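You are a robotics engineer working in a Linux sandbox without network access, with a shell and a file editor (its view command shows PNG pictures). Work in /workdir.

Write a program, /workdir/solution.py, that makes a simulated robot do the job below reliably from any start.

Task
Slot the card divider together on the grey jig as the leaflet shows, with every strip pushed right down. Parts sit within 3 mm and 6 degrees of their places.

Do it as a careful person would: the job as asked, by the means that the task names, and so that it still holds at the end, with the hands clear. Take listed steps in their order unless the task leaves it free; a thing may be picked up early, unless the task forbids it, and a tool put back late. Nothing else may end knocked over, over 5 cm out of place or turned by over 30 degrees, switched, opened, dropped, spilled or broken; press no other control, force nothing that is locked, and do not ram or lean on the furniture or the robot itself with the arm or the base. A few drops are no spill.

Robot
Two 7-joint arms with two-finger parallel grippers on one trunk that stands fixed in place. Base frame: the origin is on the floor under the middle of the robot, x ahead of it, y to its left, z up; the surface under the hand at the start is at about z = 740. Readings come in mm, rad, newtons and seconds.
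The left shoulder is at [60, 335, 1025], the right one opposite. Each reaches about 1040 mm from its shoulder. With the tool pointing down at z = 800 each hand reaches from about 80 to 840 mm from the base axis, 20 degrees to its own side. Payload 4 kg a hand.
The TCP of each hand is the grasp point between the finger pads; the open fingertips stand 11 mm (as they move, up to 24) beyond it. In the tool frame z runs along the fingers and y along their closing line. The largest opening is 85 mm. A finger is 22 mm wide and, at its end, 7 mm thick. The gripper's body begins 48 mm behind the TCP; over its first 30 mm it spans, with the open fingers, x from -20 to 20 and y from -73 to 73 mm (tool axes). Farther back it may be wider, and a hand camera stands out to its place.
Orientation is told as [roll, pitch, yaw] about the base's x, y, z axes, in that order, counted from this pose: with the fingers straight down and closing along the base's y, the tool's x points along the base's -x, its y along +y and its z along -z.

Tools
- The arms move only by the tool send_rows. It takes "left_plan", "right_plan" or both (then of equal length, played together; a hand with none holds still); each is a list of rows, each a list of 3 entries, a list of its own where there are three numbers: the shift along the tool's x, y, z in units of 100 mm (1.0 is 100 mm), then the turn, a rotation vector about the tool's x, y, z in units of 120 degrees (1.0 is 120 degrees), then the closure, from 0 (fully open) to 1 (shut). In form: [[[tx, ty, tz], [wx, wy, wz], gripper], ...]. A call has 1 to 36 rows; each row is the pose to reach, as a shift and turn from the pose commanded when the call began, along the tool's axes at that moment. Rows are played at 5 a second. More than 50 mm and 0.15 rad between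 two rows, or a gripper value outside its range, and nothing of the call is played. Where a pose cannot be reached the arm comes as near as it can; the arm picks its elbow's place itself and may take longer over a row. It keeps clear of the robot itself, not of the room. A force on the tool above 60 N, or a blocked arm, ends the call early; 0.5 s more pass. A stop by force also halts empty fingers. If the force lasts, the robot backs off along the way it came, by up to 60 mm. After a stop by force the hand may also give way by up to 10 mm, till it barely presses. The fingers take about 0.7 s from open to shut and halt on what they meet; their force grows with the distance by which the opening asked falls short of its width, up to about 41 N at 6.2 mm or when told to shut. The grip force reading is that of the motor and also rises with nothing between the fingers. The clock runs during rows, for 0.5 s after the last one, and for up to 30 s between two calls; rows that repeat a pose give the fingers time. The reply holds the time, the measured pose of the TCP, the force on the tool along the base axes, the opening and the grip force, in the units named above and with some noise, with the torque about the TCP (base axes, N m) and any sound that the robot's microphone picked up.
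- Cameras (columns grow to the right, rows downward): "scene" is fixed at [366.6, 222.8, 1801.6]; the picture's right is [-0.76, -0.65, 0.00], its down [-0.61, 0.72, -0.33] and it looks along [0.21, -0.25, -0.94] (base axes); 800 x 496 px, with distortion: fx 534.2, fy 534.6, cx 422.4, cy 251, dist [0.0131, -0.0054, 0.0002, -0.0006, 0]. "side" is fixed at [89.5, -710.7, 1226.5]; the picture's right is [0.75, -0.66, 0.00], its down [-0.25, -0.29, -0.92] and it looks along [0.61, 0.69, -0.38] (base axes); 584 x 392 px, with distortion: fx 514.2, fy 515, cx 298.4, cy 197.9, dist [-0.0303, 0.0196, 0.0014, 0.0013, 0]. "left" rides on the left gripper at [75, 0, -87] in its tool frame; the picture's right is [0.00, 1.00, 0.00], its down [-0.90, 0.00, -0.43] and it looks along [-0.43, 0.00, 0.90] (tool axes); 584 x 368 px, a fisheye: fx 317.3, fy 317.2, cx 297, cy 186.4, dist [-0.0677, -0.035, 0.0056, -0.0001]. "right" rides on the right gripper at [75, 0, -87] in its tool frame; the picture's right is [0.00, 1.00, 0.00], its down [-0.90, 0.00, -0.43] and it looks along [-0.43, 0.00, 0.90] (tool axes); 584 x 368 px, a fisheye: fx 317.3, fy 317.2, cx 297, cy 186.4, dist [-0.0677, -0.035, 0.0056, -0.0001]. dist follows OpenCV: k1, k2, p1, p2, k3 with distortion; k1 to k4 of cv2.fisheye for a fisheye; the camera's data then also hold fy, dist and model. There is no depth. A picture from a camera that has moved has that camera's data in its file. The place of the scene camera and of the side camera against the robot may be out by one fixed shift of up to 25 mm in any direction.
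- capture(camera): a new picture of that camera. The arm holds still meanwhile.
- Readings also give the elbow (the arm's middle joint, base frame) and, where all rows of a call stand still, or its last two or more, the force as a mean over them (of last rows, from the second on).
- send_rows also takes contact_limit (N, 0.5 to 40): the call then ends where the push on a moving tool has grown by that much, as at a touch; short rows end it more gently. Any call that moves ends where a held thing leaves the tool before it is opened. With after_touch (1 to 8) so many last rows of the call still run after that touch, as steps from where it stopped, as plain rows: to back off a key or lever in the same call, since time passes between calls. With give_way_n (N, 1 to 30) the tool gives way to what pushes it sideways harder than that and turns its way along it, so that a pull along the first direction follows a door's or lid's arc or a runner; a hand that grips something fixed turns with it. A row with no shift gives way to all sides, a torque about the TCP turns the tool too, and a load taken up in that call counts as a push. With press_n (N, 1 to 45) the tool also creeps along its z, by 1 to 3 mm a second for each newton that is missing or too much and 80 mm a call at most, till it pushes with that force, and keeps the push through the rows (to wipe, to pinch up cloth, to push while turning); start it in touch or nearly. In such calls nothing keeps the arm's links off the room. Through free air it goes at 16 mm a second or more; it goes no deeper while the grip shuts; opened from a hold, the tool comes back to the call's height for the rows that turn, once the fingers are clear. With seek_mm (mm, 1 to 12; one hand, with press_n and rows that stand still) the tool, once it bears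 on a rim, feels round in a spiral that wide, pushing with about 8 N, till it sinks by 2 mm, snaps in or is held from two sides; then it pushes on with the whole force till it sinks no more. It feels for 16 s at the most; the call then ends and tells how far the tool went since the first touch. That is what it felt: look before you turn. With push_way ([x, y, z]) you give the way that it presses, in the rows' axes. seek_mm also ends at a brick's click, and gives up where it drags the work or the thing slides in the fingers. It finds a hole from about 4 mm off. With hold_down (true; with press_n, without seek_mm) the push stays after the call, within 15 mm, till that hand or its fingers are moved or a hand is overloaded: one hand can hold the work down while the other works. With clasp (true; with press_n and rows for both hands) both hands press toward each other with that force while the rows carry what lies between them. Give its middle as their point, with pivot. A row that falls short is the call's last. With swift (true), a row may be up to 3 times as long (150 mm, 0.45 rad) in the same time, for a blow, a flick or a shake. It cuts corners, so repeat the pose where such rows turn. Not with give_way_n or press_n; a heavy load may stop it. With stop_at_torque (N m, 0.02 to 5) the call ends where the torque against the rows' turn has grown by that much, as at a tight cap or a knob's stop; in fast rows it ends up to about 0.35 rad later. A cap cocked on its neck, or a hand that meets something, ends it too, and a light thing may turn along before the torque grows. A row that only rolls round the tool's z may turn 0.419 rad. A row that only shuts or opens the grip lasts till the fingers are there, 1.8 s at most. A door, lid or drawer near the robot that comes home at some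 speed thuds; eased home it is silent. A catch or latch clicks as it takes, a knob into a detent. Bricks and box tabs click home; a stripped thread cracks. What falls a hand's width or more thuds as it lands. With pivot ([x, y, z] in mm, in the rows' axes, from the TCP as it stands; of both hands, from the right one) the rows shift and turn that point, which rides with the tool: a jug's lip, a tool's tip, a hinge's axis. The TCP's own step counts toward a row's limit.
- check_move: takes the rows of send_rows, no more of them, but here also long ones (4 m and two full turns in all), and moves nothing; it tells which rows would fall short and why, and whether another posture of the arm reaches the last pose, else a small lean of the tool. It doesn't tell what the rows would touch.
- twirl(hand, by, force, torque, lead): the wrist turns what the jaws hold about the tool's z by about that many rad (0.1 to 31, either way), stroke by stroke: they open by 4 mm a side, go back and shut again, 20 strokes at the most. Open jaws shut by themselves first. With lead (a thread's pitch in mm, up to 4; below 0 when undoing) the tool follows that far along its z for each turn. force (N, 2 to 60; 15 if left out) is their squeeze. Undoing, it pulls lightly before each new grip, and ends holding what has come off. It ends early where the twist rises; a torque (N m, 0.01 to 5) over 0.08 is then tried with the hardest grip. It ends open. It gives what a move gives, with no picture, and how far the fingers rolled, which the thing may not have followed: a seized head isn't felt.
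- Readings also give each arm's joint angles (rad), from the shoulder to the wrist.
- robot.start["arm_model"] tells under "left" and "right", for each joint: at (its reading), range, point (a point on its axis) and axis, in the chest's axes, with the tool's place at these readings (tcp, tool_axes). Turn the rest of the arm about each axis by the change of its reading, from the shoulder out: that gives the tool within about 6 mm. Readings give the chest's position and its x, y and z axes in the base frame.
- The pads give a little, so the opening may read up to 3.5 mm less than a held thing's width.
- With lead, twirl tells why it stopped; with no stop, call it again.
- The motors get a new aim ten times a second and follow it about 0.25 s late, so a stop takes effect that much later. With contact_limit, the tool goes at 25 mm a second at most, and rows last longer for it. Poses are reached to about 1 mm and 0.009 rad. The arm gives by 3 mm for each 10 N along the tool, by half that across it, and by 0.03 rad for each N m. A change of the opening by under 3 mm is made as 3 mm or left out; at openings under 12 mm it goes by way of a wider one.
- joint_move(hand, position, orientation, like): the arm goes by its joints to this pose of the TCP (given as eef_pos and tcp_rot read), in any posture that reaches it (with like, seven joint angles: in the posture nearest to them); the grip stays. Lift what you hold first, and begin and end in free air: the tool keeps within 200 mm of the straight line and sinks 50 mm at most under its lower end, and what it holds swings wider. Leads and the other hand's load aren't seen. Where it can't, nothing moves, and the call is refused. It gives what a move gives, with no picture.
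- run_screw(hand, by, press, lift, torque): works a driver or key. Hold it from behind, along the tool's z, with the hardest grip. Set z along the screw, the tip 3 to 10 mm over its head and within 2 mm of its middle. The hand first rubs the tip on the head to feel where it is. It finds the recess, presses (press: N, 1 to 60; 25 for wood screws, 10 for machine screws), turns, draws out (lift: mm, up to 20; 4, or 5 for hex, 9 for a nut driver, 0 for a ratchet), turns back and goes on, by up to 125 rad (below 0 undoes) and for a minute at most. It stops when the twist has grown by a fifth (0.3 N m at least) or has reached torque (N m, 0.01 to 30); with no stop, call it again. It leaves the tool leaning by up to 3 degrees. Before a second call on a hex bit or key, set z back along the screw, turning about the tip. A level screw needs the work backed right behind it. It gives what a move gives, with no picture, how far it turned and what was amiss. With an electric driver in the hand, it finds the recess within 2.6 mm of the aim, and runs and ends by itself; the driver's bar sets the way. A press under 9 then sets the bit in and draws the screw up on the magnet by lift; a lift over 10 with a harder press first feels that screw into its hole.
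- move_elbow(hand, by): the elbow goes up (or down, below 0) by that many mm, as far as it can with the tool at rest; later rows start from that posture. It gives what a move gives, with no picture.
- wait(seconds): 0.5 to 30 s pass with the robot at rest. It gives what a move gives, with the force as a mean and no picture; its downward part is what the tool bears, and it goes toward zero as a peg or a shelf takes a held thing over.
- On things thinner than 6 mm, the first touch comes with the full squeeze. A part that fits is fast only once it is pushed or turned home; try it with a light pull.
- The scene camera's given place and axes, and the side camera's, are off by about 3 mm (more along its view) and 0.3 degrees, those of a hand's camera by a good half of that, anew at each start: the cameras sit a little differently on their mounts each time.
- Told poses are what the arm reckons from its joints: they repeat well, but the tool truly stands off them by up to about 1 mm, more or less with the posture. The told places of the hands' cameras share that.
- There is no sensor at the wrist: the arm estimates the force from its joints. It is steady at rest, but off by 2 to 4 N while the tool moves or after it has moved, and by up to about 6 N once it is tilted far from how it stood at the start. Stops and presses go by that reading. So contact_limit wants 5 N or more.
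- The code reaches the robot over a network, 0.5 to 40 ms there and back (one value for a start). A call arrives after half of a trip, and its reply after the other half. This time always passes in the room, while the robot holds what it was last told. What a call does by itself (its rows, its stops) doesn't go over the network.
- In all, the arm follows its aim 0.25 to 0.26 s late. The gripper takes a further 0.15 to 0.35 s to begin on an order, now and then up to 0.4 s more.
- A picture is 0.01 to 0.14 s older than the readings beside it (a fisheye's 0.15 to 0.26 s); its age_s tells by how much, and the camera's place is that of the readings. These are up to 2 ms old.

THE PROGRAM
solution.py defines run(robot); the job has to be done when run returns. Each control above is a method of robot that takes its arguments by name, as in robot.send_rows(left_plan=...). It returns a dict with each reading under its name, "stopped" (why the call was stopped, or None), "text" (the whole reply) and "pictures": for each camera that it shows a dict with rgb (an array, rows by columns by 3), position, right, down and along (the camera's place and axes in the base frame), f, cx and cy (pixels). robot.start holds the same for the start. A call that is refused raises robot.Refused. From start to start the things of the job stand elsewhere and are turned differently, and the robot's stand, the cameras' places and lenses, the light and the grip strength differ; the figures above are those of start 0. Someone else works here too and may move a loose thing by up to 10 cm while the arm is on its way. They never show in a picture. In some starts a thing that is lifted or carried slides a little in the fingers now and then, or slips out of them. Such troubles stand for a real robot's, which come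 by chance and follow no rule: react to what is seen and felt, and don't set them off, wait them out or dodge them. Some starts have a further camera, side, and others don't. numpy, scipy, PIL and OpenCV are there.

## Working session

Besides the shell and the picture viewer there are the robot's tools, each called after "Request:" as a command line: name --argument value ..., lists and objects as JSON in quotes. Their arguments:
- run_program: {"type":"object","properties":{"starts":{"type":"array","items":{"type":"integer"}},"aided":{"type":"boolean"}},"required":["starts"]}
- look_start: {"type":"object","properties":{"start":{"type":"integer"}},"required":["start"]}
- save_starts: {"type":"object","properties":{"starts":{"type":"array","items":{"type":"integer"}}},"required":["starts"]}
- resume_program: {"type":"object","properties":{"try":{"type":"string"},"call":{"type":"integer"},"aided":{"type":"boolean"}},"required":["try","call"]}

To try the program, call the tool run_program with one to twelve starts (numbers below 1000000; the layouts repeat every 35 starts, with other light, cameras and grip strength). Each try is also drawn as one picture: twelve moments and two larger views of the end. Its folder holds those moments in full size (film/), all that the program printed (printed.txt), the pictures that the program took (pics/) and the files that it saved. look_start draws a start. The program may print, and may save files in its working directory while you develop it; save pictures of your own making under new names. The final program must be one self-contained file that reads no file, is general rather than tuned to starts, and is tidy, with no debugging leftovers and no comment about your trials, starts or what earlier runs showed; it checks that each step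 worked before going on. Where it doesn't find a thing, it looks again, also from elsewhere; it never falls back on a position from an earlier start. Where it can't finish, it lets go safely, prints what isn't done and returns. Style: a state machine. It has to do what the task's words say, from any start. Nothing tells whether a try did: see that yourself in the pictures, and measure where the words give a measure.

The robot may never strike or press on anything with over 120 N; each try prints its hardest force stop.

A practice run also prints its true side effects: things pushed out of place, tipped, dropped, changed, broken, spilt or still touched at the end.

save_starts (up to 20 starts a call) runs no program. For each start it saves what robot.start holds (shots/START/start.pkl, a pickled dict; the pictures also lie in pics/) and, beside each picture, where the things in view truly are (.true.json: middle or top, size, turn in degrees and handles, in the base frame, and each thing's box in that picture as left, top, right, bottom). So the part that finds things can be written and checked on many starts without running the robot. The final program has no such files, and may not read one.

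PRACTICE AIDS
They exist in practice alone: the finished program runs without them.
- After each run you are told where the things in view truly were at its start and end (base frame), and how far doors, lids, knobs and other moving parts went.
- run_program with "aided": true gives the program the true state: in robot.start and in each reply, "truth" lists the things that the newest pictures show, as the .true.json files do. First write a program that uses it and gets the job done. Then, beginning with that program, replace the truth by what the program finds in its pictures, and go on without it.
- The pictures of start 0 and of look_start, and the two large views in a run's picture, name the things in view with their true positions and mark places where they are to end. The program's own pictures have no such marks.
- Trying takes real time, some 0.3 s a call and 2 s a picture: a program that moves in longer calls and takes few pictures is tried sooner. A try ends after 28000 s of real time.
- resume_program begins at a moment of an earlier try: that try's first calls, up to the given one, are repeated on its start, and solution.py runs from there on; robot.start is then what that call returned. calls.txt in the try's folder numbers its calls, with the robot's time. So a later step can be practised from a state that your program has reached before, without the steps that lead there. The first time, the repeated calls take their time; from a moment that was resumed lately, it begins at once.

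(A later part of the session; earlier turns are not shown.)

```bash
cd /workdir && cat src/c_motion.py src/d_stray.py src/d_take.py
```

```text
# ---------------------------------------------------------------- moving

FREE_HEIGHT = TABLE_Z + 175.0
TOUCH = 8.0
MAX_ROWS = 36


class Hand:
    """One arm. `aim` is the pose that was last commanded and `tool` the one that was last measured."""

    def __init__(self, robot, side):
        self.robot, self.side = robot, side
        self.opening, self.camera_shift, self.gains = FULL_OPENING, np.zeros(3), None
        self.read(robot.start)
        self.aim = self.tool

    def read(self, reply):
        axes = Rotation.from_euler("xyz", reply[self.side + "_tcp_rot"]).as_matrix() @ DOWNWARD
        self.tool = Frame(np.array(reply[self.side + "_eef_pos"], float), axes)
        self.width = reply[self.side + "_grip_width"]
        elbow = np.array(reply[self.side + "_elbow"]) - SHOULDER[self.side]
        swing = elbow @ unit(np.cross(Z, wrist_offset(self.side, self.tool)))
        self.awkward = abs(swing) > 170 or reply[self.side + "_joint angles"][5] < 0

    @property
    def holding(self):
        return self.opening == 0 and 1.5 < self.width < 6.0

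    def plan(self, poses):
        steps = [self.aim.inverse() @ pose for pose in poses]
        return {self.side + "_plan": [[(step.origin / 100).tolist(),
                                       (Rotation.from_matrix(step.axes).as_rotvec() / np.radians(120)).tolist(),
                                       1 - self.opening / FULL_OPENING] for step in steps]}

    def arrive(self, reply, goal):
        """Books the end of a call; tells whether it ran to its last row."""
        self.read(reply)
        whole = not reply["stopped"] and f"{self.side} hand out of reach" not in reply["text"]
        self.aim = goal if whole else self.tool
        return whole

    def move(self, *goals, step=45.0, rest=0, **options):
        """Goes straight from goal to goal; tells whether it got to the last one."""
        poses = [pose for start, goal in zip((self.aim, *goals), goals) for pose in way(start, goal, step)]
        poses += poses[-1:] * rest
        return all(self.arrive(self.robot.send_rows(**self.plan(part), **options), part[-1])
                   for part in (poses[first:first + MAX_ROWS] for first in range(0, len(poses), MAX_ROWS)))

    def feel(self, goal, force=TOUCH):
        """Goes slowly toward the goal and stops at a touch; tells whether the way was free."""
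        return self.move(goal, step=5.0, contact_limit=force)

    def grip(self, opening):
        self.opening = opening
        self.move(self.aim, rest=4)

    def travel(self, goal, opening=None):
        """Goes to the goal over the top of everything on the table."""
        raised = [pose.at_height(max(pose.origin[2], FREE_HEIGHT)) for pose in (self.aim, goal)]
        if self.aim.origin[2] < FREE_HEIGHT - 1:
            self.move(self.within_reach(raised[0]))
        if self.awkward:
            neutral = Frame(np.array([520.0, 330.0 * OUTWARD[self.side], 1040.0]), tool_axes(np.pi))
            self.move(self.within_reach(self.aim.at_height(neutral.origin[2])), neutral)
            self.unwind(neutral)
        self.opening = self.opening if opening is None else opening
        return self.move(self.within_reach(raised[1]), goal, rest=1)

    def within_reach(self, pose):
        """The pose, set more upright and shifted level toward the shoulder or away from it, as far as need be."""
        tilt = tilt_and_heading(pose.axes)[0]
        for share in np.linspace(0, 1, 11):
            eased = Frame(pose.origin, turn(tilt, -share) @ pose.axes)
            offset = wrist_offset(self.side, eased)
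            radius = np.linalg.norm(offset[:2])
            limits = np.sqrt(np.maximum(np.square(REACH) - offset[2] ** 2, 0))
            eased = eased.shifted((np.clip(radius, *limits) - radius) * unit(offset * [1, 1, 0]))
            if wrist_bend(self.side, eased) < WRIST_BEND:
                break
        return eased

    def settle(self, goal):
        """Steps on till the measured pose is the wanted one."""
        for _ in range(3):
            if not self.tool.near(goal, 0.4, 0.004):
                self.move(goal @ self.tool.inverse() @ self.aim, step=10.0, rest=1)

    def unwind(self, goal):
        """Goes to the goal by the joints, into the posture in which the arm works best."""
        orientation = Rotation.from_matrix(goal.axes @ DOWNWARD).as_euler("xyz").tolist()
        posture = [0.1, 0.5, -0.4, 1.4, 0.2, 1.3, -0.5 * OUTWARD[self.side]]
        with suppress(self.robot.Refused):
            self.arrive(self.robot.joint_move(hand=self.side, position=goal.origin.tolist(), orientation=orientation, like=posture), goal)
        self.move(goal, rest=1)

    def park(self):
        goal = Frame(np.array([420.0, 470.0 * OUTWARD[self.side], 1000.0]), tool_axes(np.pi))
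        if not self.aim.near(goal, 5.0):
            self.travel(goal)

    def look(self):
        picture = self.robot.capture(camera=self.side)["pictures"][self.side]
        if self.gains is None:
            self.gains = white_balance(picture["rgb"])
        return View(picture, self)

    def look_around(self, point):
        """Views of a point from above and from four sides; for those the tool stays nearly upright."""
        offsets = [(-110, -100), (110, -100), (110, 100), (-110, 100)]
        yaws = [np.pi + np.clip(np.arctan2(aside, ahead), -1.8, 1.8) for ahead, aside in offsets]
        slanted = [self.look_down(point, yaw, 330.0, offset) for yaw, offset in zip(yaws, offsets)]
        return [self.look_down(point, 1.5 * np.pi if point[0] < 500 else np.pi, 330.0), *slanted]

    def look_down(self, point, yaw, height=305.0, offset=(0, 0)):
        """A view down from this height above the table, as near as the arm gets; with an offset, a slanted one."""
        offset = np.array([*offset, 0.0])
        slant = turn(np.cross(Z, offset), 1 / height)
        camera = Frame(np.array([*point[:2], TABLE_Z + height]) + offset, slant @ tool_axes(yaw, CAMERA_LEAN))
        self.travel(self.within_reach(camera.child(-CAMERA_IN_TOOL)), None if self.holding else FULL_OPENING)
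        return self.look()


def move_together(hands, goals, step=45.0, **options):
    """Moves both hands in step, each straight to its goal."""
    count = min(max(len(way(hand.aim, goal, step)) for hand, goal in zip(hands, goals)), MAX_ROWS)
    plans = {}
    for hand, goal in zip(hands, goals):
        plans.update(hand.plan(way(hand.aim, goal, np.inf, count)))
    reply = hands[0].robot.send_rows(**plans, **options)
    return all([hand.arrive(reply, goal) for hand, goal in zip(hands, goals)])


# ---------------------------------------------------------------- finding a strip that has fallen

class Evidence:
    """What a view shows beyond the known things, projected onto the table, which is taken as the complex plane.

    area: above 0 where a stray face explains the picture better than the known things do.
    edges: the unexplained edges, with twice their direction as the phase.
    cover: the height of the known thing that each line of sight meets.
    """

    SIZE = 720

    def __init__(self, view, blocks, middle):
        self.corner = middle[:2] - self.SIZE / 2
        self.camera = (view.position - [*self.corner, TABLE_Z]).astype(np.float32)
        floor = lattice(*[np.arange(self.SIZE)] * 2, [0]) + [*self.corner, TABLE_Z]
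        pixels = view.project(floor).reshape(self.SIZE, self.SIZE, 2).astype(np.float32)

        def flat(image):
            return cv2.remap(image.astype(np.float32), pixels, None, cv2.INTER_LINEAR)

        distance, material, face = view.render(blocks)
        steps = sum(ndimage.morphological_gradient(image, 2) > 0 for image in (material, face))
        expected = flat((steps > 0) | (ndimage.morphological_gradient(distance, 2) > 8))
        free, tan = cv2.erode(flat(view.free), np.ones((5, 5))), flat(view.tan)
        colour = cv2.GaussianBlur(np.log(flat(view.rgb) + 12), (0, 0), 0.8)
        slopes = ((1j * (np.gradient(colour, axis=0) + 1j * np.gradient(colour, axis=1))) ** 2).mean(-1)
        edges = slopes / (np.abs(slopes) + 0.035 ** 2)
        rough = cv2.GaussianBlur(np.abs(edges) ** 2, (0, 0), 1.5)
        strange = cv2.erode(flat(~np.isin(material, (WOOD, CARD))), np.ones((5, 5)))
        missing = cv2.GaussianBlur(expected, (0, 0), 1.0) * np.clip(1 - 3 * rough, 0, 1)
        self.area = free * (tan * np.maximum(strange, 1.5 * missing) - 1.5 * (1 - cv2.dilate(tan, np.ones((3, 3)))) - 0.6 * rough * (1 - strange))
        self.edges = free * edges * cv2.dilate(tan, np.ones((5, 5))) * (1 - 0.85 * cv2.dilate(expected, np.ones((5, 5))))
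        self.cover = cv2.erode(flat(view.position[2] + distance * view.rays[..., 2] - TABLE_Z), np.ones((3, 3))).ravel()

    def blur(self, width):
        """Sets how wide, in mm, the evidence is spread out for scoring."""
        area = cv2.GaussianBlur(self.area, (0, 0), width)
        edges = ndimage.gaussian_filter(self.edges.astype(np.complex64), width) * np.sqrt(width)
        self.spread = area.astype(np.float32).ravel(), edges.astype(np.complex64).ravel()

    def look_up(self, points):
        """For points given from the map's corner: their cells, whether they are in sight, and the rays to them."""
        rays = points - self.camera
        rays /= -rays[..., 2:]
        row, column = (np.clip(self.camera[k] + 0.5 + rays[..., k] * self.camera[2], 0, self.SIZE - 1).astype(np.int32) for k in (0, 1))
        cells = row * self.SIZE + column
        return cells, points[..., 2] > self.cover[cells] - 3, rays

    def score(self, faces, normals, outlines, directions):
        cells, seen, rays = self.look_up(faces)
        area = (self.spread[0][cells] * seen).mean(-1) * np.abs((rays[:, len(rays[0]) // 2] * normals).sum(-1))
        cells, seen, rays = self.look_up(outlines)
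        along = directions[..., :2] + rays[..., :2] * directions[..., 2:]
        along = along[..., 0] + 1j * along[..., 1]
        return area + 1.5 * ((self.spread[1][cells] * (along ** 2).conj()).real / (np.abs(along) + 0.1) * seen).mean(-1)


def strip_samples(kind):
    """Points on a strip's face, and points on its outline with the outline's direction there."""
    slotted, middles, half = 1 if kind.slots_up else -1, teeth(kind).mean(1), kind.length / 2
    faces = lattice([0], np.add.outer(middles, (-8, 8)).ravel(), (-26, -9, 9, 26))
    lengthwise = lattice([0], np.add.outer(middles, (-8, 8)).ravel(), (-HEIGHT / 2, HEIGHT / 2))
    across = np.r_[lattice([0], (-half, half), (-27, -9, 9, 27)), lattice([0], kind.slots, (8 * slotted, 23 * slotted))]
    return faces, np.r_[lengthwise, across], np.repeat([Y, Z], (len(lengthwise), len(across)), axis=0)


def find_stray(kind, views, blocks, middle):
    """The pose of a strip that the views show about the middle, besides the known blocks, and its score.

    Many random poses climb side by side while the evidence is sharpened, and the worse ones drop out.
    """
    evidence = [Evidence(view, blocks, middle) for view in views]
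    samples = [part.astype(np.float32) for part in strip_samples(kind)]
    corner, random = np.array([*evidence[0].corner, TABLE_Z]), np.random.default_rng(0)

    def scores(origins, axes):
        faces, outlines, directions = (part @ axes.transpose(0, 2, 1).astype(np.float32) for part in samples)
        shift = (origins - corner)[:, None].astype(np.float32)
        faces, outlines = faces + shift, outlines + shift
        sunk = np.maximum(-outlines[..., 2], 0).mean(-1)
        return np.mean([each.score(faces, axes[..., 0], outlines, directions) for each in evidence], axis=0) - 0.02 * sunk - 0.05 * (axes[:, 2, 2] < -0.6)

    count = 60000
    origins = np.c_[middle[:2] + random.uniform(-140, 140, (count, 2)), np.zeros(count)]
    angles = np.c_[random.uniform(-np.pi, np.pi, count), random.normal(0, 0.15, count),
                   np.pi / 2 * random.integers(-1, 2, count) + random.normal(0, 0.35, count)]
    axes = Rotation.from_euler("ZXY", angles).as_matrix()
    origins[:, 2] = TABLE_Z + np.abs(axes[:, 2]) @ [1.5, kind.length / 2, HEIGHT / 2] + np.minimum(random.exponential(25, count), 92)
    for width, keep, brood, rounds in [(9, 500, 10, 5), (6, 250, 14, 6), (4, 100, 24, 8), (2.5, 30, 40, 10), (1.5, 8, 80, 10)]:
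        for each in evidence:
            each.blur(width)
        if len(origins) < count:
            origins = np.tile(origins, (2, 1))
            axes = np.r_[axes, axes @ turn(Y, np.pi)]
        best = np.concatenate([scores(origins[k:k + 4000], axes[k:k + 4000]) for k in range(0, len(origins), 4000)])
        kept = np.argsort(-best)[:keep]
        origins, axes, best = origins[kept], axes[kept], best[kept]
        for _ in range(rounds):
            size = width * random.uniform(0.1, 1.6, (keep * brood, 1))
            moved = np.repeat(origins, brood, 0) + size * random.normal(size=(keep * brood, 3))
            turned = np.repeat(axes, brood, 0) @ Rotation.from_rotvec(size * random.normal(size=(keep * brood, 3)) / [90, 35, 90]).as_matrix()
            tried = scores(moved, turned)
            top = tried.reshape(keep, brood).argmax(1) + brood * np.arange(keep)
            better = tried[top] > best
            origins[better], axes[better], best[better] = moved[top[better]], turned[top[better]], tried[top[better]]
    return Frame(origins[best.argmax()], axes[best.argmax()]), best.max()


def find_strip(kind, views, blocks, middle, places):
    """Like find_stray; but a strip that stands upright in one of the given places is known by its whole outline."""
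    for place in places:
        if np.linalg.norm((place.origin - middle)[:2]) < 130:
            strip, agreement = sorted((slide_to_fit(view, kind, place, blocks) for view in views), key=lambda fit: fit[1])[len(views) // 2]
            if agreement > 0.5:
                return strip, agreement
    return find_stray(kind, views, blocks, middle)


# ---------------------------------------------------------------- getting hold of a strip that has fallen

BITE, APPROACH = 19.0, 35.0


@dataclass
class Pinch:
    """A way to take a strip by its faces: the tool's pose and opening, and how the strip then sits in the fingers."""
    tool: Frame
    opening: float
    strip: Frame


def pinch_on(strip, along, slant, skew, yaw):
    """A pinch on the top edge. The tool is slanted in the strip's plane, and skewed out of it."""
    edge = strip.child([0, along, HEIGHT / 2], turn(X, slant))
    opening = 17 + BITE * abs(np.tan(skew))
    middle = edge.child(-BITE / 2 / np.cos(skew) * Z, turn(Y, skew) @ tool_axes(yaw))
    shut = edge.child((tip_depth(0) - BITE) * Z, tool_axes(yaw))
    return Pinch(middle.child((BITE / 2 - tip_depth(opening)) * Z), opening, shut.inverse() @ strip)


def plan_pinch(kind, strip, room, random, variety):
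    """The best pinch for which the arm has the reach and the hand has room, or None; with more variety, a less usual one."""
    end = kind.length / 2 - FINGER_HALF - 2
    options = lattice(np.linspace(-end, end, 25), np.linspace(-0.78, 0.78, 7), np.arange(-0.87, 0.9, 0.174), (-np.pi / 2, np.pi / 2))
    costs = np.abs(options) @ [0.02, 3, 7, 0] + random.uniform(0, variety, len(options))
    best, best_merit = None, -np.inf
    for option, cost in sorted(zip(options, costs), key=lambda pair: pair[1]):
        if 9 - cost < best_merit:
            break
        pinch = pinch_on(strip, *option)
        tilt, heading = tilt_and_heading(pinch.tool.axes)
        approach = [pinch.tool.child(-back * Z) for back in (0, 15, APPROACH)]
        camera_above = pinch.strip.to_local(CAMERA_IN_TOOL)[2] > HEIGHT
        if (camera_above and np.linalg.norm(tilt) < 1.25 and abs(heading - np.pi) < 2.1
                and all(reachable(kind.side, pose) for pose in approach)):
            balls = hand_balls(pinch.opening)
            approach += [approach[-1].shifted(rise * Z) for rise in (20, 40, 70)]
            gap = (room(np.array([pose.to_base(balls[:, :3]) for pose in approach])) - balls[:, 3]).min()
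            merit = min(gap, 9) - cost - 2 * np.linalg.norm(tilt)
            between = lattice((-8, 0, 8), np.linspace(-0.5, 0.5, 21) * pinch.opening, tip_depth(pinch.opening) - np.array([0, 8, 16]))
            if gap > 2 and merit > best_merit and room(pinch.tool.to_base(between)).min() > 0:
                best, best_merit = pinch, merit
    return best


def spots_to_press(kind, strip):
    """Points on a strip's face, each with a cost for being off the middle."""
    spots = lattice([0], np.linspace(-0.4, 0.4, 7) * kind.length, (-24, 0, 24))
    return list(zip(strip.to_base(spots), np.abs(spots) @ [0, 0.1, 0.5]))


def spots_to_push(kind, strip, heading, blocks):
    """Points behind a strip's edge, low enough to push it along a heading, each with a cost for being off the middle."""
    face = strip.to_base(lattice([0], np.linspace(-0.5, 0.5, 41) * kind.length, np.linspace(-0.5, 0.5, 9) * HEIGHT))
    for lane in np.arange(-90, 91, 15):
        within = face[np.abs((face - strip.origin) @ np.cross(Z, heading) - lane) < 10]
        if len(within):
            spot = within[(within @ heading).argmin()] - 20 * heading
            floor = heights_under(spot, blocks, 9.0)
            if floor < spot[2] + 2:
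                yield np.array([*spot[:2], max(spot[2] - 8, floor)]), 0.5 * abs(lane)


def plan_drag(kind, strip, goal, blocks, random, pressing):
    """A stroke of the shut fingers that moves a strip toward the goal: the tool's first pose and its shift, or None."""
    wanted = (goal - strip.origin) * [1, 1, 0]
    distance, outline, balls = np.linalg.norm(wanted), strip.to_base(strip_outline(kind)), hand_balls(0)[::3]
    best, best_merit = None, -np.inf
    for shift in turn(Z, np.array([0, 0.35, -0.35, 0.7, -0.7, 1.05, -1.05, 1.5, -1.5])) @ wanted:
        path = np.linspace(0, 1, 2 + int(distance / 8))[:, None] * shift
        snags = (heights_under(outline + path[:, None], blocks, 3.0) > outline[:, 2] + 3).sum(-1)
        barred = (snags > snags[0] + 1) | (path[:, 0] < min(wanted[0], 0) - 25)
        gains = distance - np.linalg.norm(wanted - path, axis=-1) + 0.3 * np.minimum(np.linalg.norm(path, axis=-1), 60)
        spots = spots_to_press(kind, strip) if pressing else spots_to_push(kind, strip, unit(shift), blocks)
        for (spot, cost), yaw in product(spots, (0, np.pi / 2)):
            tool = Frame(spot + tip_depth(0) * Z, tool_axes(np.pi + wrap(strip.yaw + yaw, np.pi)))
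            points = tool.to_base(balls[:, :3])
            hindered = (heights_under(points + path[:, None], blocks, 9.0) > points[:, 2] - balls[:, 3] + 2).any(-1)
            spans = np.linalg.norm(wrist_offset(kind.side, tool) + path, axis=-1)
            merits = np.where(np.logical_or.accumulate(barred | hindered | (spans < REACH[0]) | (spans > REACH[1])), -np.inf, gains)
            merit = merits.max() * random.uniform(0.9, 1) - cost
            if merits.argmax() > 0 and merit > best_merit:
                best, best_merit = (tool, path[merits.argmax()]), merit
    return best
```

```bash
cd /workdir && sed -n 1,270p src/e_job.py
```

```text
# ---------------------------------------------------------------- the job

CARRY_CLEARANCE = 28.0
SEATED = 2.5
PATIENCE = 30

# Paths for Job.lower. A long strip has little play between the walls: one end goes in first and is slid up to its wall.
BETWEEN_WALLS = [(2, 0, -5, 37, -0.06), (3, 0, -5, 31, -0.06), (3, 0, -5, 26, -0.06), (1.5, 0, 4, 25, -0.06),
                 (2.5, 0, 3.5, 21, -0.03), (2.5, 0, 2, 17, 0), (0, 0, 0, 12, 0)]
ONTO_LONG_STRIPS = [(0, 0, 0, 74, 0), (1.5, 1.5, 0, 69, 0), (2.5, 2.5, 0, 64, 0), (0, 0, 0, 59, 0)]
INTO_HOLDERS = [(0, 0, 0, 31, 0), (3, 0, 0, 26, 0), (3, 0, 0, 21, 0), (0, 0, 0, 16, 0)]


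class Fixture:
    """The jig or a stand, with the strips that are in it. `home` is where it belongs."""

    def __init__(self, name, body, half, side):
        self.name, self.body, self.half, self.side = name, body, half, side
        self.frame = self.home = None
        self.strips = []

    def blocks(self, frame=None):
        frame = frame or self.frame
        return self.body(frame) + [block for kind, place in self.strips for block in strip_blocks(kind, frame @ place)]


class State(Enum):
    SURVEY = auto()
    CALIBRATE = auto()
    DRAW_JIG_NEAR = auto()
    NEXT_STRIP = auto()
    PICK = auto()
    CARRY = auto()
    INSERT = auto()
    PRESS = auto()
    VERIFY = auto()
    SET_DOWN = auto()
    SEARCH = auto()
    TAKE = auto()
    SLIDE_OUT = auto()
    PUT_BACK = auto()
    GIVE_UP = auto()
    WITHDRAW = auto()
    DONE = auto()


class Job:
    """The state machine: each state is a method that returns the next state."""

    def __init__(self, robot):
        self.robot = robot
        self.hands = {side: Hand(robot, side) for side in SHOULDER}
        self.jig = Fixture("jig", jig_blocks, JIG_HALF, "left")
        self.stands = {kind: Fixture(f"stand of the {kind.name} strips", partial(stand_blocks, kind),
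                                     kind.stand_half, kind.side) for kind in KINDS}
        for kind, stand in self.stands.items():
            stand.strips = [(kind, place_in_stand(row)) for row in kind.rows]
        self.fixtures = [*self.stands.values(), self.jig]
        self.to_do = [(kind, place_on_jig(kind, offset)) for kind in KINDS for offset in kind.places]
        self.workplace = self.strip = self.in_hand = self.hold = self.dragged_from = self.pressing = None
        self.corners, self.random = {}, np.random.default_rng(0)
        self.visits = Counter()

    def run(self, state=State.SURVEY):
        while state is not State.DONE:
            self.visits[state] += 1
            try:
                if self.visits[state] > PATIENCE:
                    raise Trouble("it keeps failing")
                state = getattr(self, state.name.lower())()
            except (Trouble, self.robot.Refused) as trouble:
                print(f"The step {state.name} cannot be done: {trouble}.")
                state = next(way_out for way_out in (State.GIVE_UP, State.WITHDRAW, State.DONE) if not self.visits[way_out])

    # What the strip that is next in the leaflet's order needs.

    @property
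    def kind(self):
        return self.to_do[0][0]

    @property
    def place(self):
        return self.jig.frame @ self.to_do[0][1]

    @property
    def hand(self):
        return self.hands[self.kind.side]

    @property
    def stand(self):
        return self.stands[self.kind]

    def use(self, side):
        """The hand of that side, once the other one is out of its way."""
        self.hands["right" if side == "left" else "left"].park()
        return self.hands[side]

    # Looking at the jig and the stands.

    def blocks(self, without=None):
        return [block for fixture in self.fixtures if fixture is not without and fixture.frame for block in fixture.blocks()]

    def fit(self, fixture, view, guess, search=0.0):
        """The fixture's frame as the view shows it, or None."""
        is_jig = fixture is self.jig
        attempt = partial(locate, view, fixture.blocks, self.blocks(fixture), guess, red_tops=is_jig)
        frame, agreement = attempt(search)
        if agreement < 0.5 and not search:
            frame, agreement = max((frame, agreement), attempt(32.0), key=lambda fit: fit[1])
        return frame if agreement > (0.3 if is_jig else 0.42) else None

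    def find(self, fixture, hand, guess):
        """Searches for a fixture from above the guess, and then from all around it."""
        for shift in [(0, 0), (-60, 120), (-60, -120), (-160, 0), (120, 0)]:
            around = guess.shifted([*shift, 0])
            frame = self.fit(fixture, hand.look_down(around.origin, np.pi, 400.0), around, 200.0)
            if frame:
                return frame.at_height(TABLE_Z)
        raise Trouble(f"the {fixture.name} is not to be seen")

    def observe(self, fixture, hand, yaw=np.pi, point=np.zeros(3), height=305.0):
        """Brings the fixture's frame up to date, and returns the view. A stand belongs where someone has put it."""
        for _ in range(3):
            view = hand.look_down(fixture.frame.to_base(point), fixture.frame.yaw + yaw, height)
            frame = self.fit(fixture, view, fixture.frame)
            if frame:
                fixture.frame = frame.at_height(TABLE_Z)
                return view
            found = self.find(fixture, hand, fixture.frame)
            if fixture is not self.jig and not found.near(fixture.frame, 40.0) and not self.visits[State.TAKE]:
                fixture.home = Frame(fixture.home.origin + found.origin - fixture.frame.origin, found.axes)
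            fixture.frame = found
        raise Trouble(f"the {fixture.name} does not look as it should")

    def observe_jig(self):
        """Looks at the jig with the hand turned as it is for slotting the strip in."""
        self.observe(self.jig, self.hand, self.kind.pick_yaw + self.to_do[0][1].yaw)

    # Getting ready.

    def survey(self):
        for side, hand in self.hands.items():
            hand.unwind(Frame(np.array([600.0, 300.0 * OUTWARD[side], 1020.0]), tool_axes(np.pi, CAMERA_LEAN)))
        for stand in self.stands.values():
            stand.frame = self.find(stand, self.hands[stand.side], Frame.level(680, 320 * OUTWARD[stand.side], TABLE_Z, 0))
        return State.CALIBRATE

    def calibrate(self):
        """Each camera sees its stand from two opposite yaws: half of the difference is the camera's own error."""
        for kind, stand in self.stands.items():
            hand, frames = self.use(kind.side), []
            for yaw in (-kind.pick_yaw, kind.pick_yaw):
                frames.append(self.fit(stand, hand.look_down(stand.frame.to_base(-50 * X), stand.frame.yaw + yaw), stand.frame))
            if not all(frames):
                return State.SURVEY
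            middle = Frame((frames[0].origin + frames[1].origin) / 2, frames[1].axes)
            stand.frame = stand.home = middle.at_height(TABLE_Z)
            error = frames[1].origin - middle.origin + (middle.origin[2] - TABLE_Z) * Z
            hand.camera_shift = hand.camera_shift - error @ hand.tool.axes
        between = np.mean([stand.frame.origin for stand in self.stands.values()], axis=0)
        self.jig.side = "left" if between[1] > 0 else "right"
        hand = self.use(self.jig.side)
        self.jig.frame = self.jig.home = self.find(self.jig, hand, Frame.level(*between, 0))
        self.observe(self.jig, hand)
        front_row = self.stands[LONG].frame.to_base(LONG.rows[0] * X)[0] - self.stand_overreach(LONG)
        pulls = [overreach(kind.side, grip_on(kind, self.jig.frame @ place).at_height(FREE_HEIGHT + 20)) + 15
                 for kind, place in self.to_do]
        self.workplace = self.jig.frame.shifted(-max(*pulls, self.jig.frame.to_base(max(LONG.places) * X)[0] - front_row) * X)
        return State.DRAW_JIG_NEAR

    def stand_overreach(self, kind):
        last = self.stands[kind].frame @ place_in_stand(kind.rows[-1])
        return max(overreach(kind.side, grip_on(kind, last).at_height(FREE_HEIGHT)), 0)

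    def slide_jig(self, goal):
        """One stroke of both hands that moves the jig toward the goal, either sideways or along x.

        The fingers bear on the walls' faces for the one and on the walls' ends for the other;
        to draw the empty jig from afar, they straddle its nearest forks.
        """
        jig, hands = self.jig, list(self.hands.values())
        ahead, aside, _ = goal.origin - jig.frame.origin
        sideways = abs(aside) > 9
        by_forks = ahead < 0 and not sideways and not jig.strips
        goal = goal.shifted(-ahead * X) if sideways else goal
        opening, play = FORK_WIDTH + 9 if by_forks else 0, 4.5

        def poses(frame, gap, rise=0.0):
            if sideways:
                x, y, yaw = 0, WALL_OUT + FINGER_HALF + gap, np.pi / 2
            elif by_forks:
                x, y, yaw = LONG.rows[0] + gap - 8, FORK_END + 2, np.pi / 2
            else:
                x, y, yaw = -np.sign(ahead) * (WALL_HALF + FINGER_HALF + gap), (WALL_IN + WALL_OUT) / 2, np.pi
            return [frame.child([x, side * y, WALL_TOP - 15 + tip_depth(opening) + rise], tool_axes(-side * yaw))
                    for side in (OUTWARD[hand.side] for hand in hands)]

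        for hand in hands:
            hand.park()
        for hand, pose in zip(hands, poses(jig.frame, play, 72)):
            hand.travel(pose, opening)
        view = hands[1].look()
        gone = Pattern(view, jig.blocks(), view.render(self.blocks(jig))[0]).vacant()
        if not gone and move_together(hands, poses(jig.frame, play), step=5.0, contact_limit=10.0):
            move_together(hands, poses(goal, -8 if sideways or by_forks else -6.5), step=8.0, contact_limit=40.0)
            short = np.mean([hand.tool.origin - pose.origin for hand, pose in zip(hands, poses(goal, 0))], axis=0)
            jig.frame = goal.shifted(short).at_height(TABLE_Z)
            move_together(hands, poses(jig.frame, play), step=10.0)
        move_together(hands, [hand.aim.shifted(72 * Z) for hand in hands], step=25.0)

    def draw_jig_near(self):
        """Brings the jig within reach, and far enough forward for the long strips to pass the rows behind them."""
        self.slide_jig(self.workplace)
        return State.NEXT_STRIP

    # Slotting the strips in.

    def next_strip(self):
        """Looks at the jig, unless that has just been done, and then at the front strip of the stand."""
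        if not self.to_do:
            return State.PUT_BACK
        kind, hand, stand = self.kind, self.use(self.kind.side), self.stand
        if self.visits[State.NEXT_STRIP] > 1 or len(stand.strips) == len(kind.places):
            self.observe_jig()
        if not self.jig.frame.near(self.workplace, 15.0, 0.1):
            return State.DRAW_JIG_NEAR
        view = self.observe(stand, hand, kind.pick_yaw, stand.strips[0][1].origin - 50 * X)
        row = stand.frame @ stand.strips.pop(0)[1]
        self.strip, agreement = slide_to_fit(view, kind, row, self.blocks())
        return State.PICK if agreement > 0.4 else State.SEARCH

    def pick(self):
        """Takes the upright strip by its top edge; a stand with rows out of reach is drawn nearer by it."""
        kind, hand, stand = self.kind, self.hand, self.stand
        grip = grip_on(kind, self.strip)
        if hand.travel(grip.shifted(38 * Z), 22.0) and hand.feel(grip):
            hand.grip(0)
        if not hand.holding:
            return State.SEARCH
        self.in_hand = (grip.inverse() @ self.strip).shifted((grip.origin - hand.tool.origin) @ grip.axes * [1, 0, 1])
        self.hold = Hold(hand.look(), hand.tool, self.in_hand)
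        pull = self.stand_overreach(kind)
        if pull > 5:
            hand.move(grip.shifted(-pull * X), step=10.0)
            stand.frame = stand.frame.shifted((hand.tool.origin[0] - grip.origin[0]) * X)
        return State.CARRY

    def carry_through(self, *poses):
        """Carries the held strip over the things, through the tool poses as seen from above; tells whether it is still held."""
        hand, blocks, goals = self.hand, self.blocks(), []
        outline = self.in_hand.to_base(strip_outline(self.kind))
        for leg in zip((hand.aim, *poses), poses):
            start, end = (pose.at_height(0) for pose in leg)
            points = np.array([pose.to_base(outline) for pose in (start, *way(start, end, 10.0))])
            height = heights_under(points, blocks, 12.0).max() + CARRY_CLEARANCE - points[..., 2].min()
            goals += [hand.within_reach(pose.at_height(height)) for pose in leg]
        hand.move(*goals, rest=1)
        self.strip = hand.tool @ self.in_hand
        return hand.holding

    def check_hold(self):
        """Looks at how the strip sits in the fingers; tells whether that is clear."""
        clear = self.hold.update(self.hand.look(), self.hand.tool)
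        self.in_hand = self.hold.strip if clear else self.hold.first
        self.strip = self.hand.tool @ self.in_hand
        return clear

    def carry(self):
```

```bash
cd /workdir && sed -n 271,530p src/e_job.py; cat hooks.py
```

```text
        """Brings the strip to above its place, round the robot's side of the things."""
        goal = self.place @ self.in_hand.inverse()
        inner, outer = sorted((self.hand.aim, goal), key=lambda pose: pose.origin[0])
        if not self.carry_through(Frame(np.array([inner.origin[0], *outer.origin[1:]]), outer.axes), goal):
            return State.SEARCH
        return State.INSERT if self.check_hold() else State.SET_DOWN

    def lower(self, place, path):
        """Lowers the held strip into a place till it bears. It sways on the way, so as to slip off a rim into the gap.

        path: rows of the strip's sway across and along, its shift along, its height above the place and its tilt.
        """
        hand, poses = self.hand, []
        for count, share in enumerate(np.linspace(0, len(path) - 1, MAX_ROWS)):
            across, along, shift, rise, tilt = (np.interp(share, range(len(path)), column) for column in np.transpose(path))
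            poses.append(place.child([across * np.sin(0.8 * count), shift + along * np.cos(0.8 * count), rise], turn(X, tilt))
                         @ self.in_hand.inverse())
        hand.move(poses[0], step=15.0, rest=1)
        hand.settle(poses[0])
        correction = hand.aim @ poses[0].inverse()
        if hand.holding and hand.move(*(correction @ pose for pose in poses[1:]), contact_limit=20.0):
            hand.feel((correction @ place @ self.in_hand.inverse()).shifted(-8 * Z), 10.0)

    def insert(self):
        """Lowers the strip into its place. If it does not go down, it is tried again, and then with a new grip."""
        offset = self.random.uniform(-1.5, 1.5) * X * (self.visits[State.INSERT] > 1)
        self.lower(self.place.child(offset), BETWEEN_WALLS if self.kind is LONG else ONTO_LONG_STRIPS)
        if not self.hand.holding:
            self.strip = self.place
            return State.SEARCH
        if self.check_hold() and self.strip.origin[2] < self.place.origin[2] + SEATED:
            return State.PRESS
        return State.CARRY if self.visits[State.INSERT] % 2 and abs(self.hold.tilt) < 0.07 else State.SET_DOWN

    def press(self):
        """Lets go and pushes the strip right down with the fingertips, which also tells its height."""
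        hand, self.strip = self.hand, self.place
        top = grip_on(self.kind, self.place).shifted((tip_depth(0) + 1) * Z)
        if hand.holding:
            hand.grip(14.0)
            hand.move(hand.aim.shifted(max(top.origin[2] + 12 - hand.aim.origin[2], 36) * Z), step=20.0)
            hand.grip(0)
            hand.move(top.at_height(hand.aim.origin[2]))
        else:
            hand.travel(top.shifted(12 * Z), 0)
        touched = not hand.feel(top.shifted(-8 * Z))
        if not touched or abs(hand.tool.origin[2] - top.origin[2]) > SEATED + 1:
            return State.SEARCH
        return State.VERIFY

    def verify(self):
        """The strip counts once a picture shows that the jig still stands where it was taken to be."""
        assumed = self.jig.frame
        self.jig.strips.append(self.to_do[0])
        self.observe_jig()
        if not self.jig.frame.near(assumed, 5.0, 0.04):
            self.jig.strips.pop()
            return State.SEARCH
        del self.to_do[0]
        self.visits.clear()
        return State.NEXT_STRIP

    # Getting a strip back that has slipped.

    @property
    def yard(self):
        """The free part of the table in front of the stand."""
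        return self.stand.frame.shifted([-self.stand.half[0] - 150, 30 * OUTWARD[self.kind.side], 0])

    @property
    def free_rows(self):
        return [self.stand.frame @ place_in_stand(row) for row in self.kind.rows[:len(self.kind.rows) - len(self.stand.strips)]]

    def book_in_stand(self, row):
        self.stand.strips.insert(0, (self.kind, self.stand.frame.inverse() @ row))

    def set_down(self):
        """Stands the held strip in the front row of its stand, to take it anew. If it misses, the stand is looked at again."""
        hand, row = self.hand, self.free_rows[0]
        place = min((row.child(np.zeros(3), turn(Z, yaw)) for yaw in (0, np.pi)),
                    key=lambda pose: abs(tilt_and_heading(pose.axes @ self.in_hand.axes.T)[1] - tilt_and_heading(hand.aim.axes)[1]))
        if not self.carry_through(place @ self.in_hand.inverse()):
            return State.SEARCH
        self.lower(place, INTO_HOLDERS)
        self.strip = hand.tool @ self.in_hand
        if hand.holding and self.strip.origin[2] > row.origin[2] + 15 and self.visits[State.SET_DOWN] % 3:
            hand.move(hand.within_reach(hand.aim.shifted(200 * Z)))
            self.observe(self.stand, hand, height=400.0)
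            return State.SET_DOWN if hand.holding else State.SEARCH
        hand.grip(14.0)
        hand.move(hand.aim.shifted(45 * Z), step=10.0)
        self.book_in_stand(row)
        return State.NEXT_STRIP

    def search(self):
        """Finds the strip, from where it was last known, and chooses how to get hold of it."""
        kind, hand = self.kind, self.hand
        hand.grip(max(hand.opening, 22.0))
        self.observe(self.stand, hand)
        self.observe(self.jig, hand)
        finds = []
        for around in (self.strip, self.yard, self.stand.frame, self.jig.frame):
            finds.append(find_strip(kind, hand.look_around(around.origin), self.blocks(), around.origin, [*self.free_rows, self.place]))
            if finds[-1][1] > 0.45:
                break
        self.strip, score = max(finds, key=lambda find: find[1])
        if score < 0.28:
            raise Trouble(f"a {kind.name} strip has fallen and is not to be seen")
        if same_place(self.strip, self.place, 4.0):
            return State.PRESS
        for row in self.free_rows:
            if same_place(self.strip, row, 18.0):
                self.book_in_stand(row)
                return State.NEXT_STRIP
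        return State.SLIDE_OUT if lies_flat(kind, self.strip, self.blocks()) else State.TAKE

    def take(self):
        """Takes the strip by its faces, as it lies. If there is no room for that, it is dragged toward the open table."""
        kind, hand = self.kind, self.hand
        room = partial(clearance, blocks=self.blocks(), corner=self.corners.get(kind))
        pinch = plan_pinch(kind, self.strip, room, self.random, self.visits[State.TAKE] ** 2)
        if not pinch:
            self.drag(self.yard.origin + self.random.normal(0, 20, 3))
            return State.SEARCH
        before = pinch.tool.child(-APPROACH * Z)
        if hand.travel(before, pinch.opening):
            hand.feel(pinch.tool)
        if not hand.tool.near(pinch.tool, 8.0):
            hand.move(hand.aim.child(-APPROACH * Z))
            return State.SEARCH
        hand.grip(0)
        hand.move(hand.aim.shifted(50 * Z), step=8.0, rest=2)
        self.in_hand = pinch.strip
        return State.SET_DOWN if hand.holding else State.SEARCH

    def drag(self, goal):
        """Moves the strip toward the goal: by pressing on it if it lies flat, else by pushing its edge.

        If the last stroke has left it where it was, the other way is tried.
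        """
        hand, blocks = self.hand, self.blocks()
        stuck = self.dragged_from and self.dragged_from.near(self.strip, 8.0)
        first = not self.pressing if stuck else lies_flat(self.kind, self.strip, blocks)
        self.dragged_from = self.strip
        for self.pressing in (first, not first):
            stroke = plan_drag(self.kind, self.strip, goal, blocks, self.random, self.pressing)
            if stroke:
                break
        else:
            return
        tool, shift = stroke
        above = self.strip.to_base(strip_outline(self.kind))[:, 2].max() + tip_depth(0) + 20
        if hand.travel(tool.at_height(above), 0):
            touched = not hand.feel(tool.shifted(-(10 if self.pressing else 3) * Z))
            if not self.pressing:
                start = tool.at_height(max(tool.origin[2], hand.tool.origin[2]) + 0.3)
                hand.move(start, start.shifted(shift), step=6.0, contact_limit=15.0)
            elif touched:
                hand.move(hand.aim, hand.aim.shifted(shift), step=6.0, press_n=10.0)
            self.strip = self.strip.shifted((hand.tool.origin - tool.origin) * [0.7, 0.7, 0])
        hand.move(hand.aim.at_height(above), step=15.0)

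    def slide_out(self):
        """Works a strip that lies flat along the table's side, top edge outward, till its end stands out over the corner."""
        kind, hand = self.kind, self.hand
        if kind not in self.corners:
            guess = Frame.level(*(self.stand.home.origin[:2] + [-390, 240 * OUTWARD[kind.side]]), TABLE_Z,
                                OUTWARD[kind.side] * 0.75 * np.pi)
            self.corners[kind] = find_corner(hand.look_down(guess.origin, np.pi, 420.0), guess)
        corner = self.corners[kind]
        if not corner:
            raise Trouble("the table's corner is not to be seen")
        view = hand.look_down(self.strip.origin, np.pi)
        guesses = [laid_flat(self.strip.child(np.zeros(3), turn(Y, flip))) for flip in (0, np.pi)]
        strip, agreement = max((locate(view, partial(strip_blocks, kind), self.blocks(), guess, 48.0) for guess in guesses),
                               key=lambda fit: fit[1])
        if agreement < 0.4:
            return State.SEARCH
        self.strip = laid_flat(strip)
        if not lies_flat(kind, self.strip, self.blocks()):
            return State.SEARCH
        facing = corner.axes @ unit(np.array([1, -OUTWARD[kind.side], 0]))
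        goal = corner.to_base([-36, -30 * OUTWARD[kind.side], 0])
        angle = np.arctan2(np.cross(strip.axes[:, 2], facing)[2], strip.axes[:, 2] @ facing)
        if abs(angle) > 0.2:
            if heights_under(strip.origin, self.blocks(), kind.length / 2 + 5) == TABLE_Z and corner.to_local(strip.origin)[0] < -80:
                self.turn_flat(np.clip(angle, -1.2, 1.2))
            else:
                self.drag(self.yard.origin)
        elif np.linalg.norm((goal - strip.origin)[:2]) > 12:
            self.drag(goal)
        else:
            return State.TAKE
        return State.SLIDE_OUT

    def turn_flat(self, angle):
        """Turns a strip on the table between the fingertips, which stay wider apart than it is."""
        hand, opening = self.hand, FULL_OPENING
        play = np.sign(angle) * 0.44
        first = np.pi + wrap(self.strip.yaw + np.pi / 2 + (angle + play) / 2, np.pi) - (angle + play) / 2
        around = Frame(self.strip.at_height(TABLE_Z + tip_depth(opening)).origin, tool_axes(first))
        if hand.travel(around.shifted(15 * Z), opening) and not hand.feel(around.shifted(-8 * Z)):
            down = around.at_height(hand.tool.origin[2] - 0.5)
            hand.move(*(Frame(down.origin, tool_axes(first + share)) for share in (0, angle + play, angle)))
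            self.strip = Frame(self.strip.origin, turn(Z, angle) @ self.strip.axes)
        hand.grip(FULL_OPENING)

    # Tidying up.

    def put_back(self):
        """Moves the stands and the jig back, till the pictures show each of them at its home."""
        for fixture in self.fixtures:
            self.observe(fixture, self.use(fixture.side))
            ahead, aside, _ = fixture.home.origin - fixture.frame.origin
            if fixture is self.jig and not fixture.frame.near(fixture.home, 10.0, 0.1):
                self.slide_jig(fixture.home)
                return State.PUT_BACK
            if ahead > 12 or abs(aside) > 25:
                self.push_home(fixture, np.sign(aside) * Y if abs(aside) > 25 else X)
                return State.PUT_BACK
        return State.WITHDRAW

    def push_home(self, stand, heading):
        """Pushes a stand by an edge, along x or y, with the open fingertips."""
        hand = self.hands[stand.side]
        edge = -heading * (np.abs(heading[:2]) @ stand.half + FINGER_HALF)
        contact = Frame(edge + (2.5 + tip_depth(FULL_OPENING)) * Z, tool_axes(np.pi + heading[1] * np.pi / 2))
        before = stand.frame @ contact.shifted(-12 * heading)
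        if hand.travel(before.shifted(35 * Z), FULL_OPENING) and hand.feel(before):
            goal = stand.home.shifted((stand.frame.origin - stand.home.origin) * X * abs(heading[1]))
            hand.feel(goal @ contact, 15.0)
            stand.frame = goal.shifted(hand.tool.origin - goal.to_base(contact.origin)).at_height(TABLE_Z)
            hand.move(hand.aim.shifted(-15 * heading))

    def give_up(self):
        """Lays down what is still held, and then tidies up as far as that goes."""
        print(f"Not done: {len(self.to_do)} strips are not in their places.")
        if self.to_do and self.hand.holding and self.in_hand:
            self.visits[State.SET_DOWN] = 0
            self.set_down()
        for hand in self.hands.values():
            hand.grip(max(hand.opening, 22.0))
        return State.PUT_BACK if self.workplace else State.WITHDRAW

    def withdraw(self):
        for hand in self.hands.values():
            hand.park()
        return State.DONE


def run(robot):
    Job(robot).run()


# ---- practice hooks (never part of the final program)
import pickle,time as _t,traceback
np.set_printoptions(precision=2,suppress=True,linewidth=220)
_log=open('log.txt','w');_shots=[];_G={'state':'','truth':None,'t':0}
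def P(*a): print(*a,file=_log,flush=True)
def fr(f): return None if f is None else '(%.1f %.1f %.1f | %.2f)'%(*f.origin,np.degrees(f.yaw))
def _wrap(owner,name,after):
    g=owner if isinstance(owner,dict) else None
    f=g[name] if g else getattr(owner,name)
    def w(*a,**k):
        r=f(*a,**k);after(r,*a,**k);return r
    if g: g[name]=w
    else: setattr(owner,name,w)
def _read(r,h,reply):
    h.reply=reply;_G['t']=reply.get('time_s',0)
    if reply.get('truth') is not None: _G['truth']=reply['truth']
_wrap(Hand,'read',_read)
def _arr(r,h,reply,goal):
    if not r and not(_G['state'] in('press','insert','set_down','slide_out') and 'changed by' in (reply['stopped'] or '')): P('    stop',h.side[0],(reply['stopped'] or [l for l in reply['text'].split('\n') if 'reach' in l][0]).split('):')[-1][:45],'at',h.tool.origin,'goal',goal.origin,'F',np.array(reply[h.side+'_contact_force']),'w',h.width)
_wrap(Hand,'arrive',_arr)
def _look(v,h):
    j=_G['job'];pic=dict(h.reply['pictures'][h.side])
    _shots.append(dict(tag=_G['state'],pic=pic,truth=h.reply.get('truth'),at=h.tool.origin,axes=h.tool.axes,side=h.side,width=h.width,shift=h.camera_shift,n=11-len(j.to_do),
      fix=[(None if f.frame is None else (f.frame.origin,f.frame.axes),[(k.name,p.origin,p.axes) for k,p in f.strips]) for f in j.fixtures],drop=_G.get('drop')))
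    v.index=len(_shots)-1
def _lk(h):
    h.reply=r=h.robot.capture(camera=h.side);_G['truth']=r.get('truth');
    if h.gains is None: h.gains=white_balance(r['pictures'][h.side]['rgb'])
    v=View(r['pictures'][h.side],h);_look(v,h);return v
Hand.look=_lk
def _tr(name,near):
    ts=[t for t in _G['truth'] or [] if name in t['name']]
    if not ts: return ''
    t=min(ts,key=lambda t:np.linalg.norm(np.array(t['centre'])-near));return 'true %s yaw %.1f tilt %s z %s'%(t['centre'],t['yaw']+90,t['tilt'],t['foot_top_z'])
_wrap(globals(),'locate',lambda r,v,*a,**k:P('    locate #%d'%v.index,fr(r[0]),'%.2f'%r[1],_tr('jig' if k.get('red_tops') else 'stand' if 'red_tops' in k else 'divider strip',r[0].origin)))
_wrap(globals(),'find_strip',lambda r,k,v,*a:P('    strip #%d-%d %.2f'%(v[1].index,v[0].index,r[1]),desc(r[0]),_trs(r[0].origin,len(v))))
_wrap(globals(),'slide_to_fit',lambda r,v,k,s,o:P('    sl %.2f'%r[1],end='') if 0 else _log.write(' %.2f'%r[1]) if _G['state']=='search' else P('    slide %.1f %.2f'%(s.to_local(r[0].origin)[1],r[1]),fr(r[0]),_tr('divider strip',r[0].origin)))
_wrap(Hold,'update',lambda r,h,v,t:P('    hold #%d m %.2f sink %.1f tilt %.1f'%(v.index,h.match,h.sink,np.degrees(h.tilt)),fr(t@h.strip),_tr('divider strip',(t@h.strip).origin)))
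def desc(S):
    a=S.axes;return '%s yaw %.1f pitch %.1f up %.1f'%(S.origin.round(1),np.degrees(S.yaw),np.degrees(np.arcsin(a[2,1])),np.degrees(np.arccos(np.clip(a[2,2],-1,1))))
def _trs(near,n):
    ts=[t for x in _shots[-n:] for t in x['truth'] or [] if 'divider strip' in t['name']]
    if not ts: return ''
    t=min(ts,key=lambda t:np.linalg.norm(np.array(t['centre'])-near));return '| true %s yaw %.0f tilt %s z %s'%(t['centre'],t['yaw']+90,t['tilt'],t['foot_top_z'])
_wrap(globals(),'plan_pinch',lambda r,k,s,*a:P('    pinch',r and (s.to_local(r.tool.origin).round(0),'op %.0f'%r.opening,'tilt',np.degrees(tilt_and_heading(r.tool.axes)[0]).round(0),'head %.0f'%np.degrees(tilt_and_heading(r.tool.axes)[1]))))
_wrap(globals(),'plan_drag',lambda r,k,s,*a:P('    drag',s.to_local(r[0].origin-24*Z).round(0),r[1].round(0),'press' if a[-1] else 'push') if r else P('    no stroke',a[-1]))
_wrap(globals(),'find_corner',lambda r,v,g:P('    corner #%d'%v.index,fr(r),'guess',fr(g)))
_wrap(Hand,'unwind',lambda r,h,g:_log.write(' [unw %s%s]'%(h.side[0],'!'*int(h.awkward))))
def _vac(r,p):
    if _G['state'] in('draw_jig_near','put_back') or r:
        tint,valid=cv2.GaussianBlur(p.view.tint,(0,0),2),p.valid>0;i,a=tint[valid&ndimage.binary_erosion(p.covered,iterations=3)],tint[valid&~p.covered]
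        P('    vac #%d %.2f'%(p.view.index,(i<np.percentile(a,20)+0.17).sum()/(0.04*i.size+300)))
_wrap(Pattern,'vacant',_vac)
_wrap(Job,'lower',lambda r,j,s,rim:P('    lowered dz %.1f'%((j.hand.tool@j.in_hand).origin[2]-s.origin[2])))
def _state(name):
    f=getattr(Job,name)
    def w(j):
        _G['state']=name;_G['job']=j;P('%s n=%d t=%.0f cpu=%.0f'%(name.upper(),11-len(j.to_do),_G['t'],_t.process_time()));_snap(j,name);return f(j)
    setattr(Job,name,w)
CFG=dict(drops=None,resume=None,salt=0)
_snaps=[]
def _snap(j,name):
    d={k:v for k,v in j.__dict__.items() if k not in('robot','hands')}
    _snaps.append(dict(state=name,t=_G['t'],job=_pk(d),hands={s:_pk({k:v for k,v in h.__dict__.items() if k not in('robot','reply')}) for s,h in j.hands.items()}))
def _pk(o):
    if isinstance(o,Kind): return ('K',o.name)
    if isinstance(o,Frame): return ('F',o.origin.copy(),o.axes.copy())
    if isinstance(o,Fixture): return ('X',_pk({k:v for k,v in o.__dict__.items() if k!='body'}))
    if isinstance(o,Hold): return ('H',_pk(o.__dict__))
    if isinstance(o,Counter): return ('C',)
    if isinstance(o,dict): return ('D',[(_pk(k),_pk(v)) for k,v in o.items()])
    if isinstance(o,(list,tuple)): return ('L' if isinstance(o,list) else 'T',[_pk(v) for v in o])
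    return ('V',o if not isinstance(o,View) else None)
def _up(o):
    k=o[0]
    if k=='K': return LONG if o[1]=='long' else SHORT
    if k=='F': return Frame(o[1],o[2])
    if k=='X': return _up(o[1])
    if k=='H': h=Hold.__new__(Hold);h.__dict__.update(_up(o[1]));return h
    if k=='C': return Counter()
    if k=='D': return {_up(a):_up(b) for a,b in o[1]}
    if k in 'LT': return (list if k=='L' else tuple)(_up(v) for v in o[1])
    return o[1]
_mv=Hand.move
class Stop(Exception): pass
def _move(h,*goals,**k):
    j=_G.get('job');n=11-len(j.to_do) if j else -1;plan=_G['plan']
    if _G['state']=='insert' and CFG.get('skip') and not plan.get(n):
        nx=[m for m in sorted(plan) if m>n and plan[m]]
        if not nx: raise Stop
        _G['state']='x';j.set_down();del j.to_do[:nx[0]-n];raise Skip
    if _G['state']=='carry' and h.holding and plan.get(n) and plan[n][0]=='flat':
        plan[n].pop(0);g=_G['rng'];y=j.yard.origin+[g.uniform(0,50),g.uniform(-150,50)*OUTWARD[h.side],0]
        goal=Frame(y+70*Z,tool_axes(np.pi+g.uniform(-1.5,1.5))@turn(X,g.choice([-.5,.5])));_mv(h,h.aim.at_height(930),goal.at_height(930),goal);h.opening=30;_mv(h,goal,rest=4);h.opening=0;h.width=30;P('  FORCED FLAT');return False
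    if _G['state']=='carry' and h.holding and plan.get(n) and len(goals)>1:
        share=plan[n].pop(0);poses=[p for a,b in zip((h.aim,*goals),goals) for p in way(a,b,k.get('step',45.0))]
        m=int(share*(len(poses)+1));poses=(poses+poses[-1:]*4)[:m+3];rows=h.plan(poses);key=h.side+'_plan'
        for r in rows[key][m:]: r[2]=1-13/85
        h.arrive(h.robot.send_rows(**rows),poses[-1]);h.width=13;_G['drop']=(n,share);P('  FORCED DROP',n,'%.2f'%share,h.tool.origin);return False
    return _mv(h,*goals,**k)
Hand.move=_move
_jr=Job.run
class Skip(Exception): pass
def _jrun(j):
    if not CFG['resume']:
        st=State.SURVEY
        while 1:
            try: return _jr(j,st)
            except Skip: st=State.NEXT_STRIP;j.visits.clear()
            except Stop: return
    sn=[s for s in pickle.load(open('/workdir/runs/%s/snaps.pkl'%CFG['resume'],'rb')) if abs(s['t']-j.robot.start['time_s'])<0.25][-1]
    d=_up(sn['job'])
    for f,v in zip(j.fixtures,d.pop('fixtures')): f.__dict__.update(v)
    d.pop('jig');d.pop('stands');j.__dict__.update(d)
    for s,h in j.hands.items(): h.__dict__.update(_up(sn['hands'][s]))
    _jr(j,State[sn['state'].upper()])
Job.run=_jrun
_run=run
def run(robot):
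    rng=np.random.default_rng(int(abs(sum(robot.start['left_joint angles'])+sum(robot.start['right_eef_pos']))*1000)+CFG['salt']);_G['rng']=rng;_G['plan']=CFG['drops'](rng) if CFG['drops'] else {};P('plan',_G['plan'])
    for s in State:
        if s is not State.DONE: _state(s.name.lower())
    try: _run(robot)
    except Exception: P(traceback.format_exc());print('CRASH')
    finally:
        j=_G['job'];P('END todo',len(j.to_do),'t',_G['t'],'shift',[h.camera_shift for h in j.hands.values()],[(fr(f.frame),fr(f.home)) for f in j.fixtures])
        pickle.dump(_shots,open('shots.pkl','wb'));pickle.dump(_snaps,open('snaps.pkl','wb'))
```

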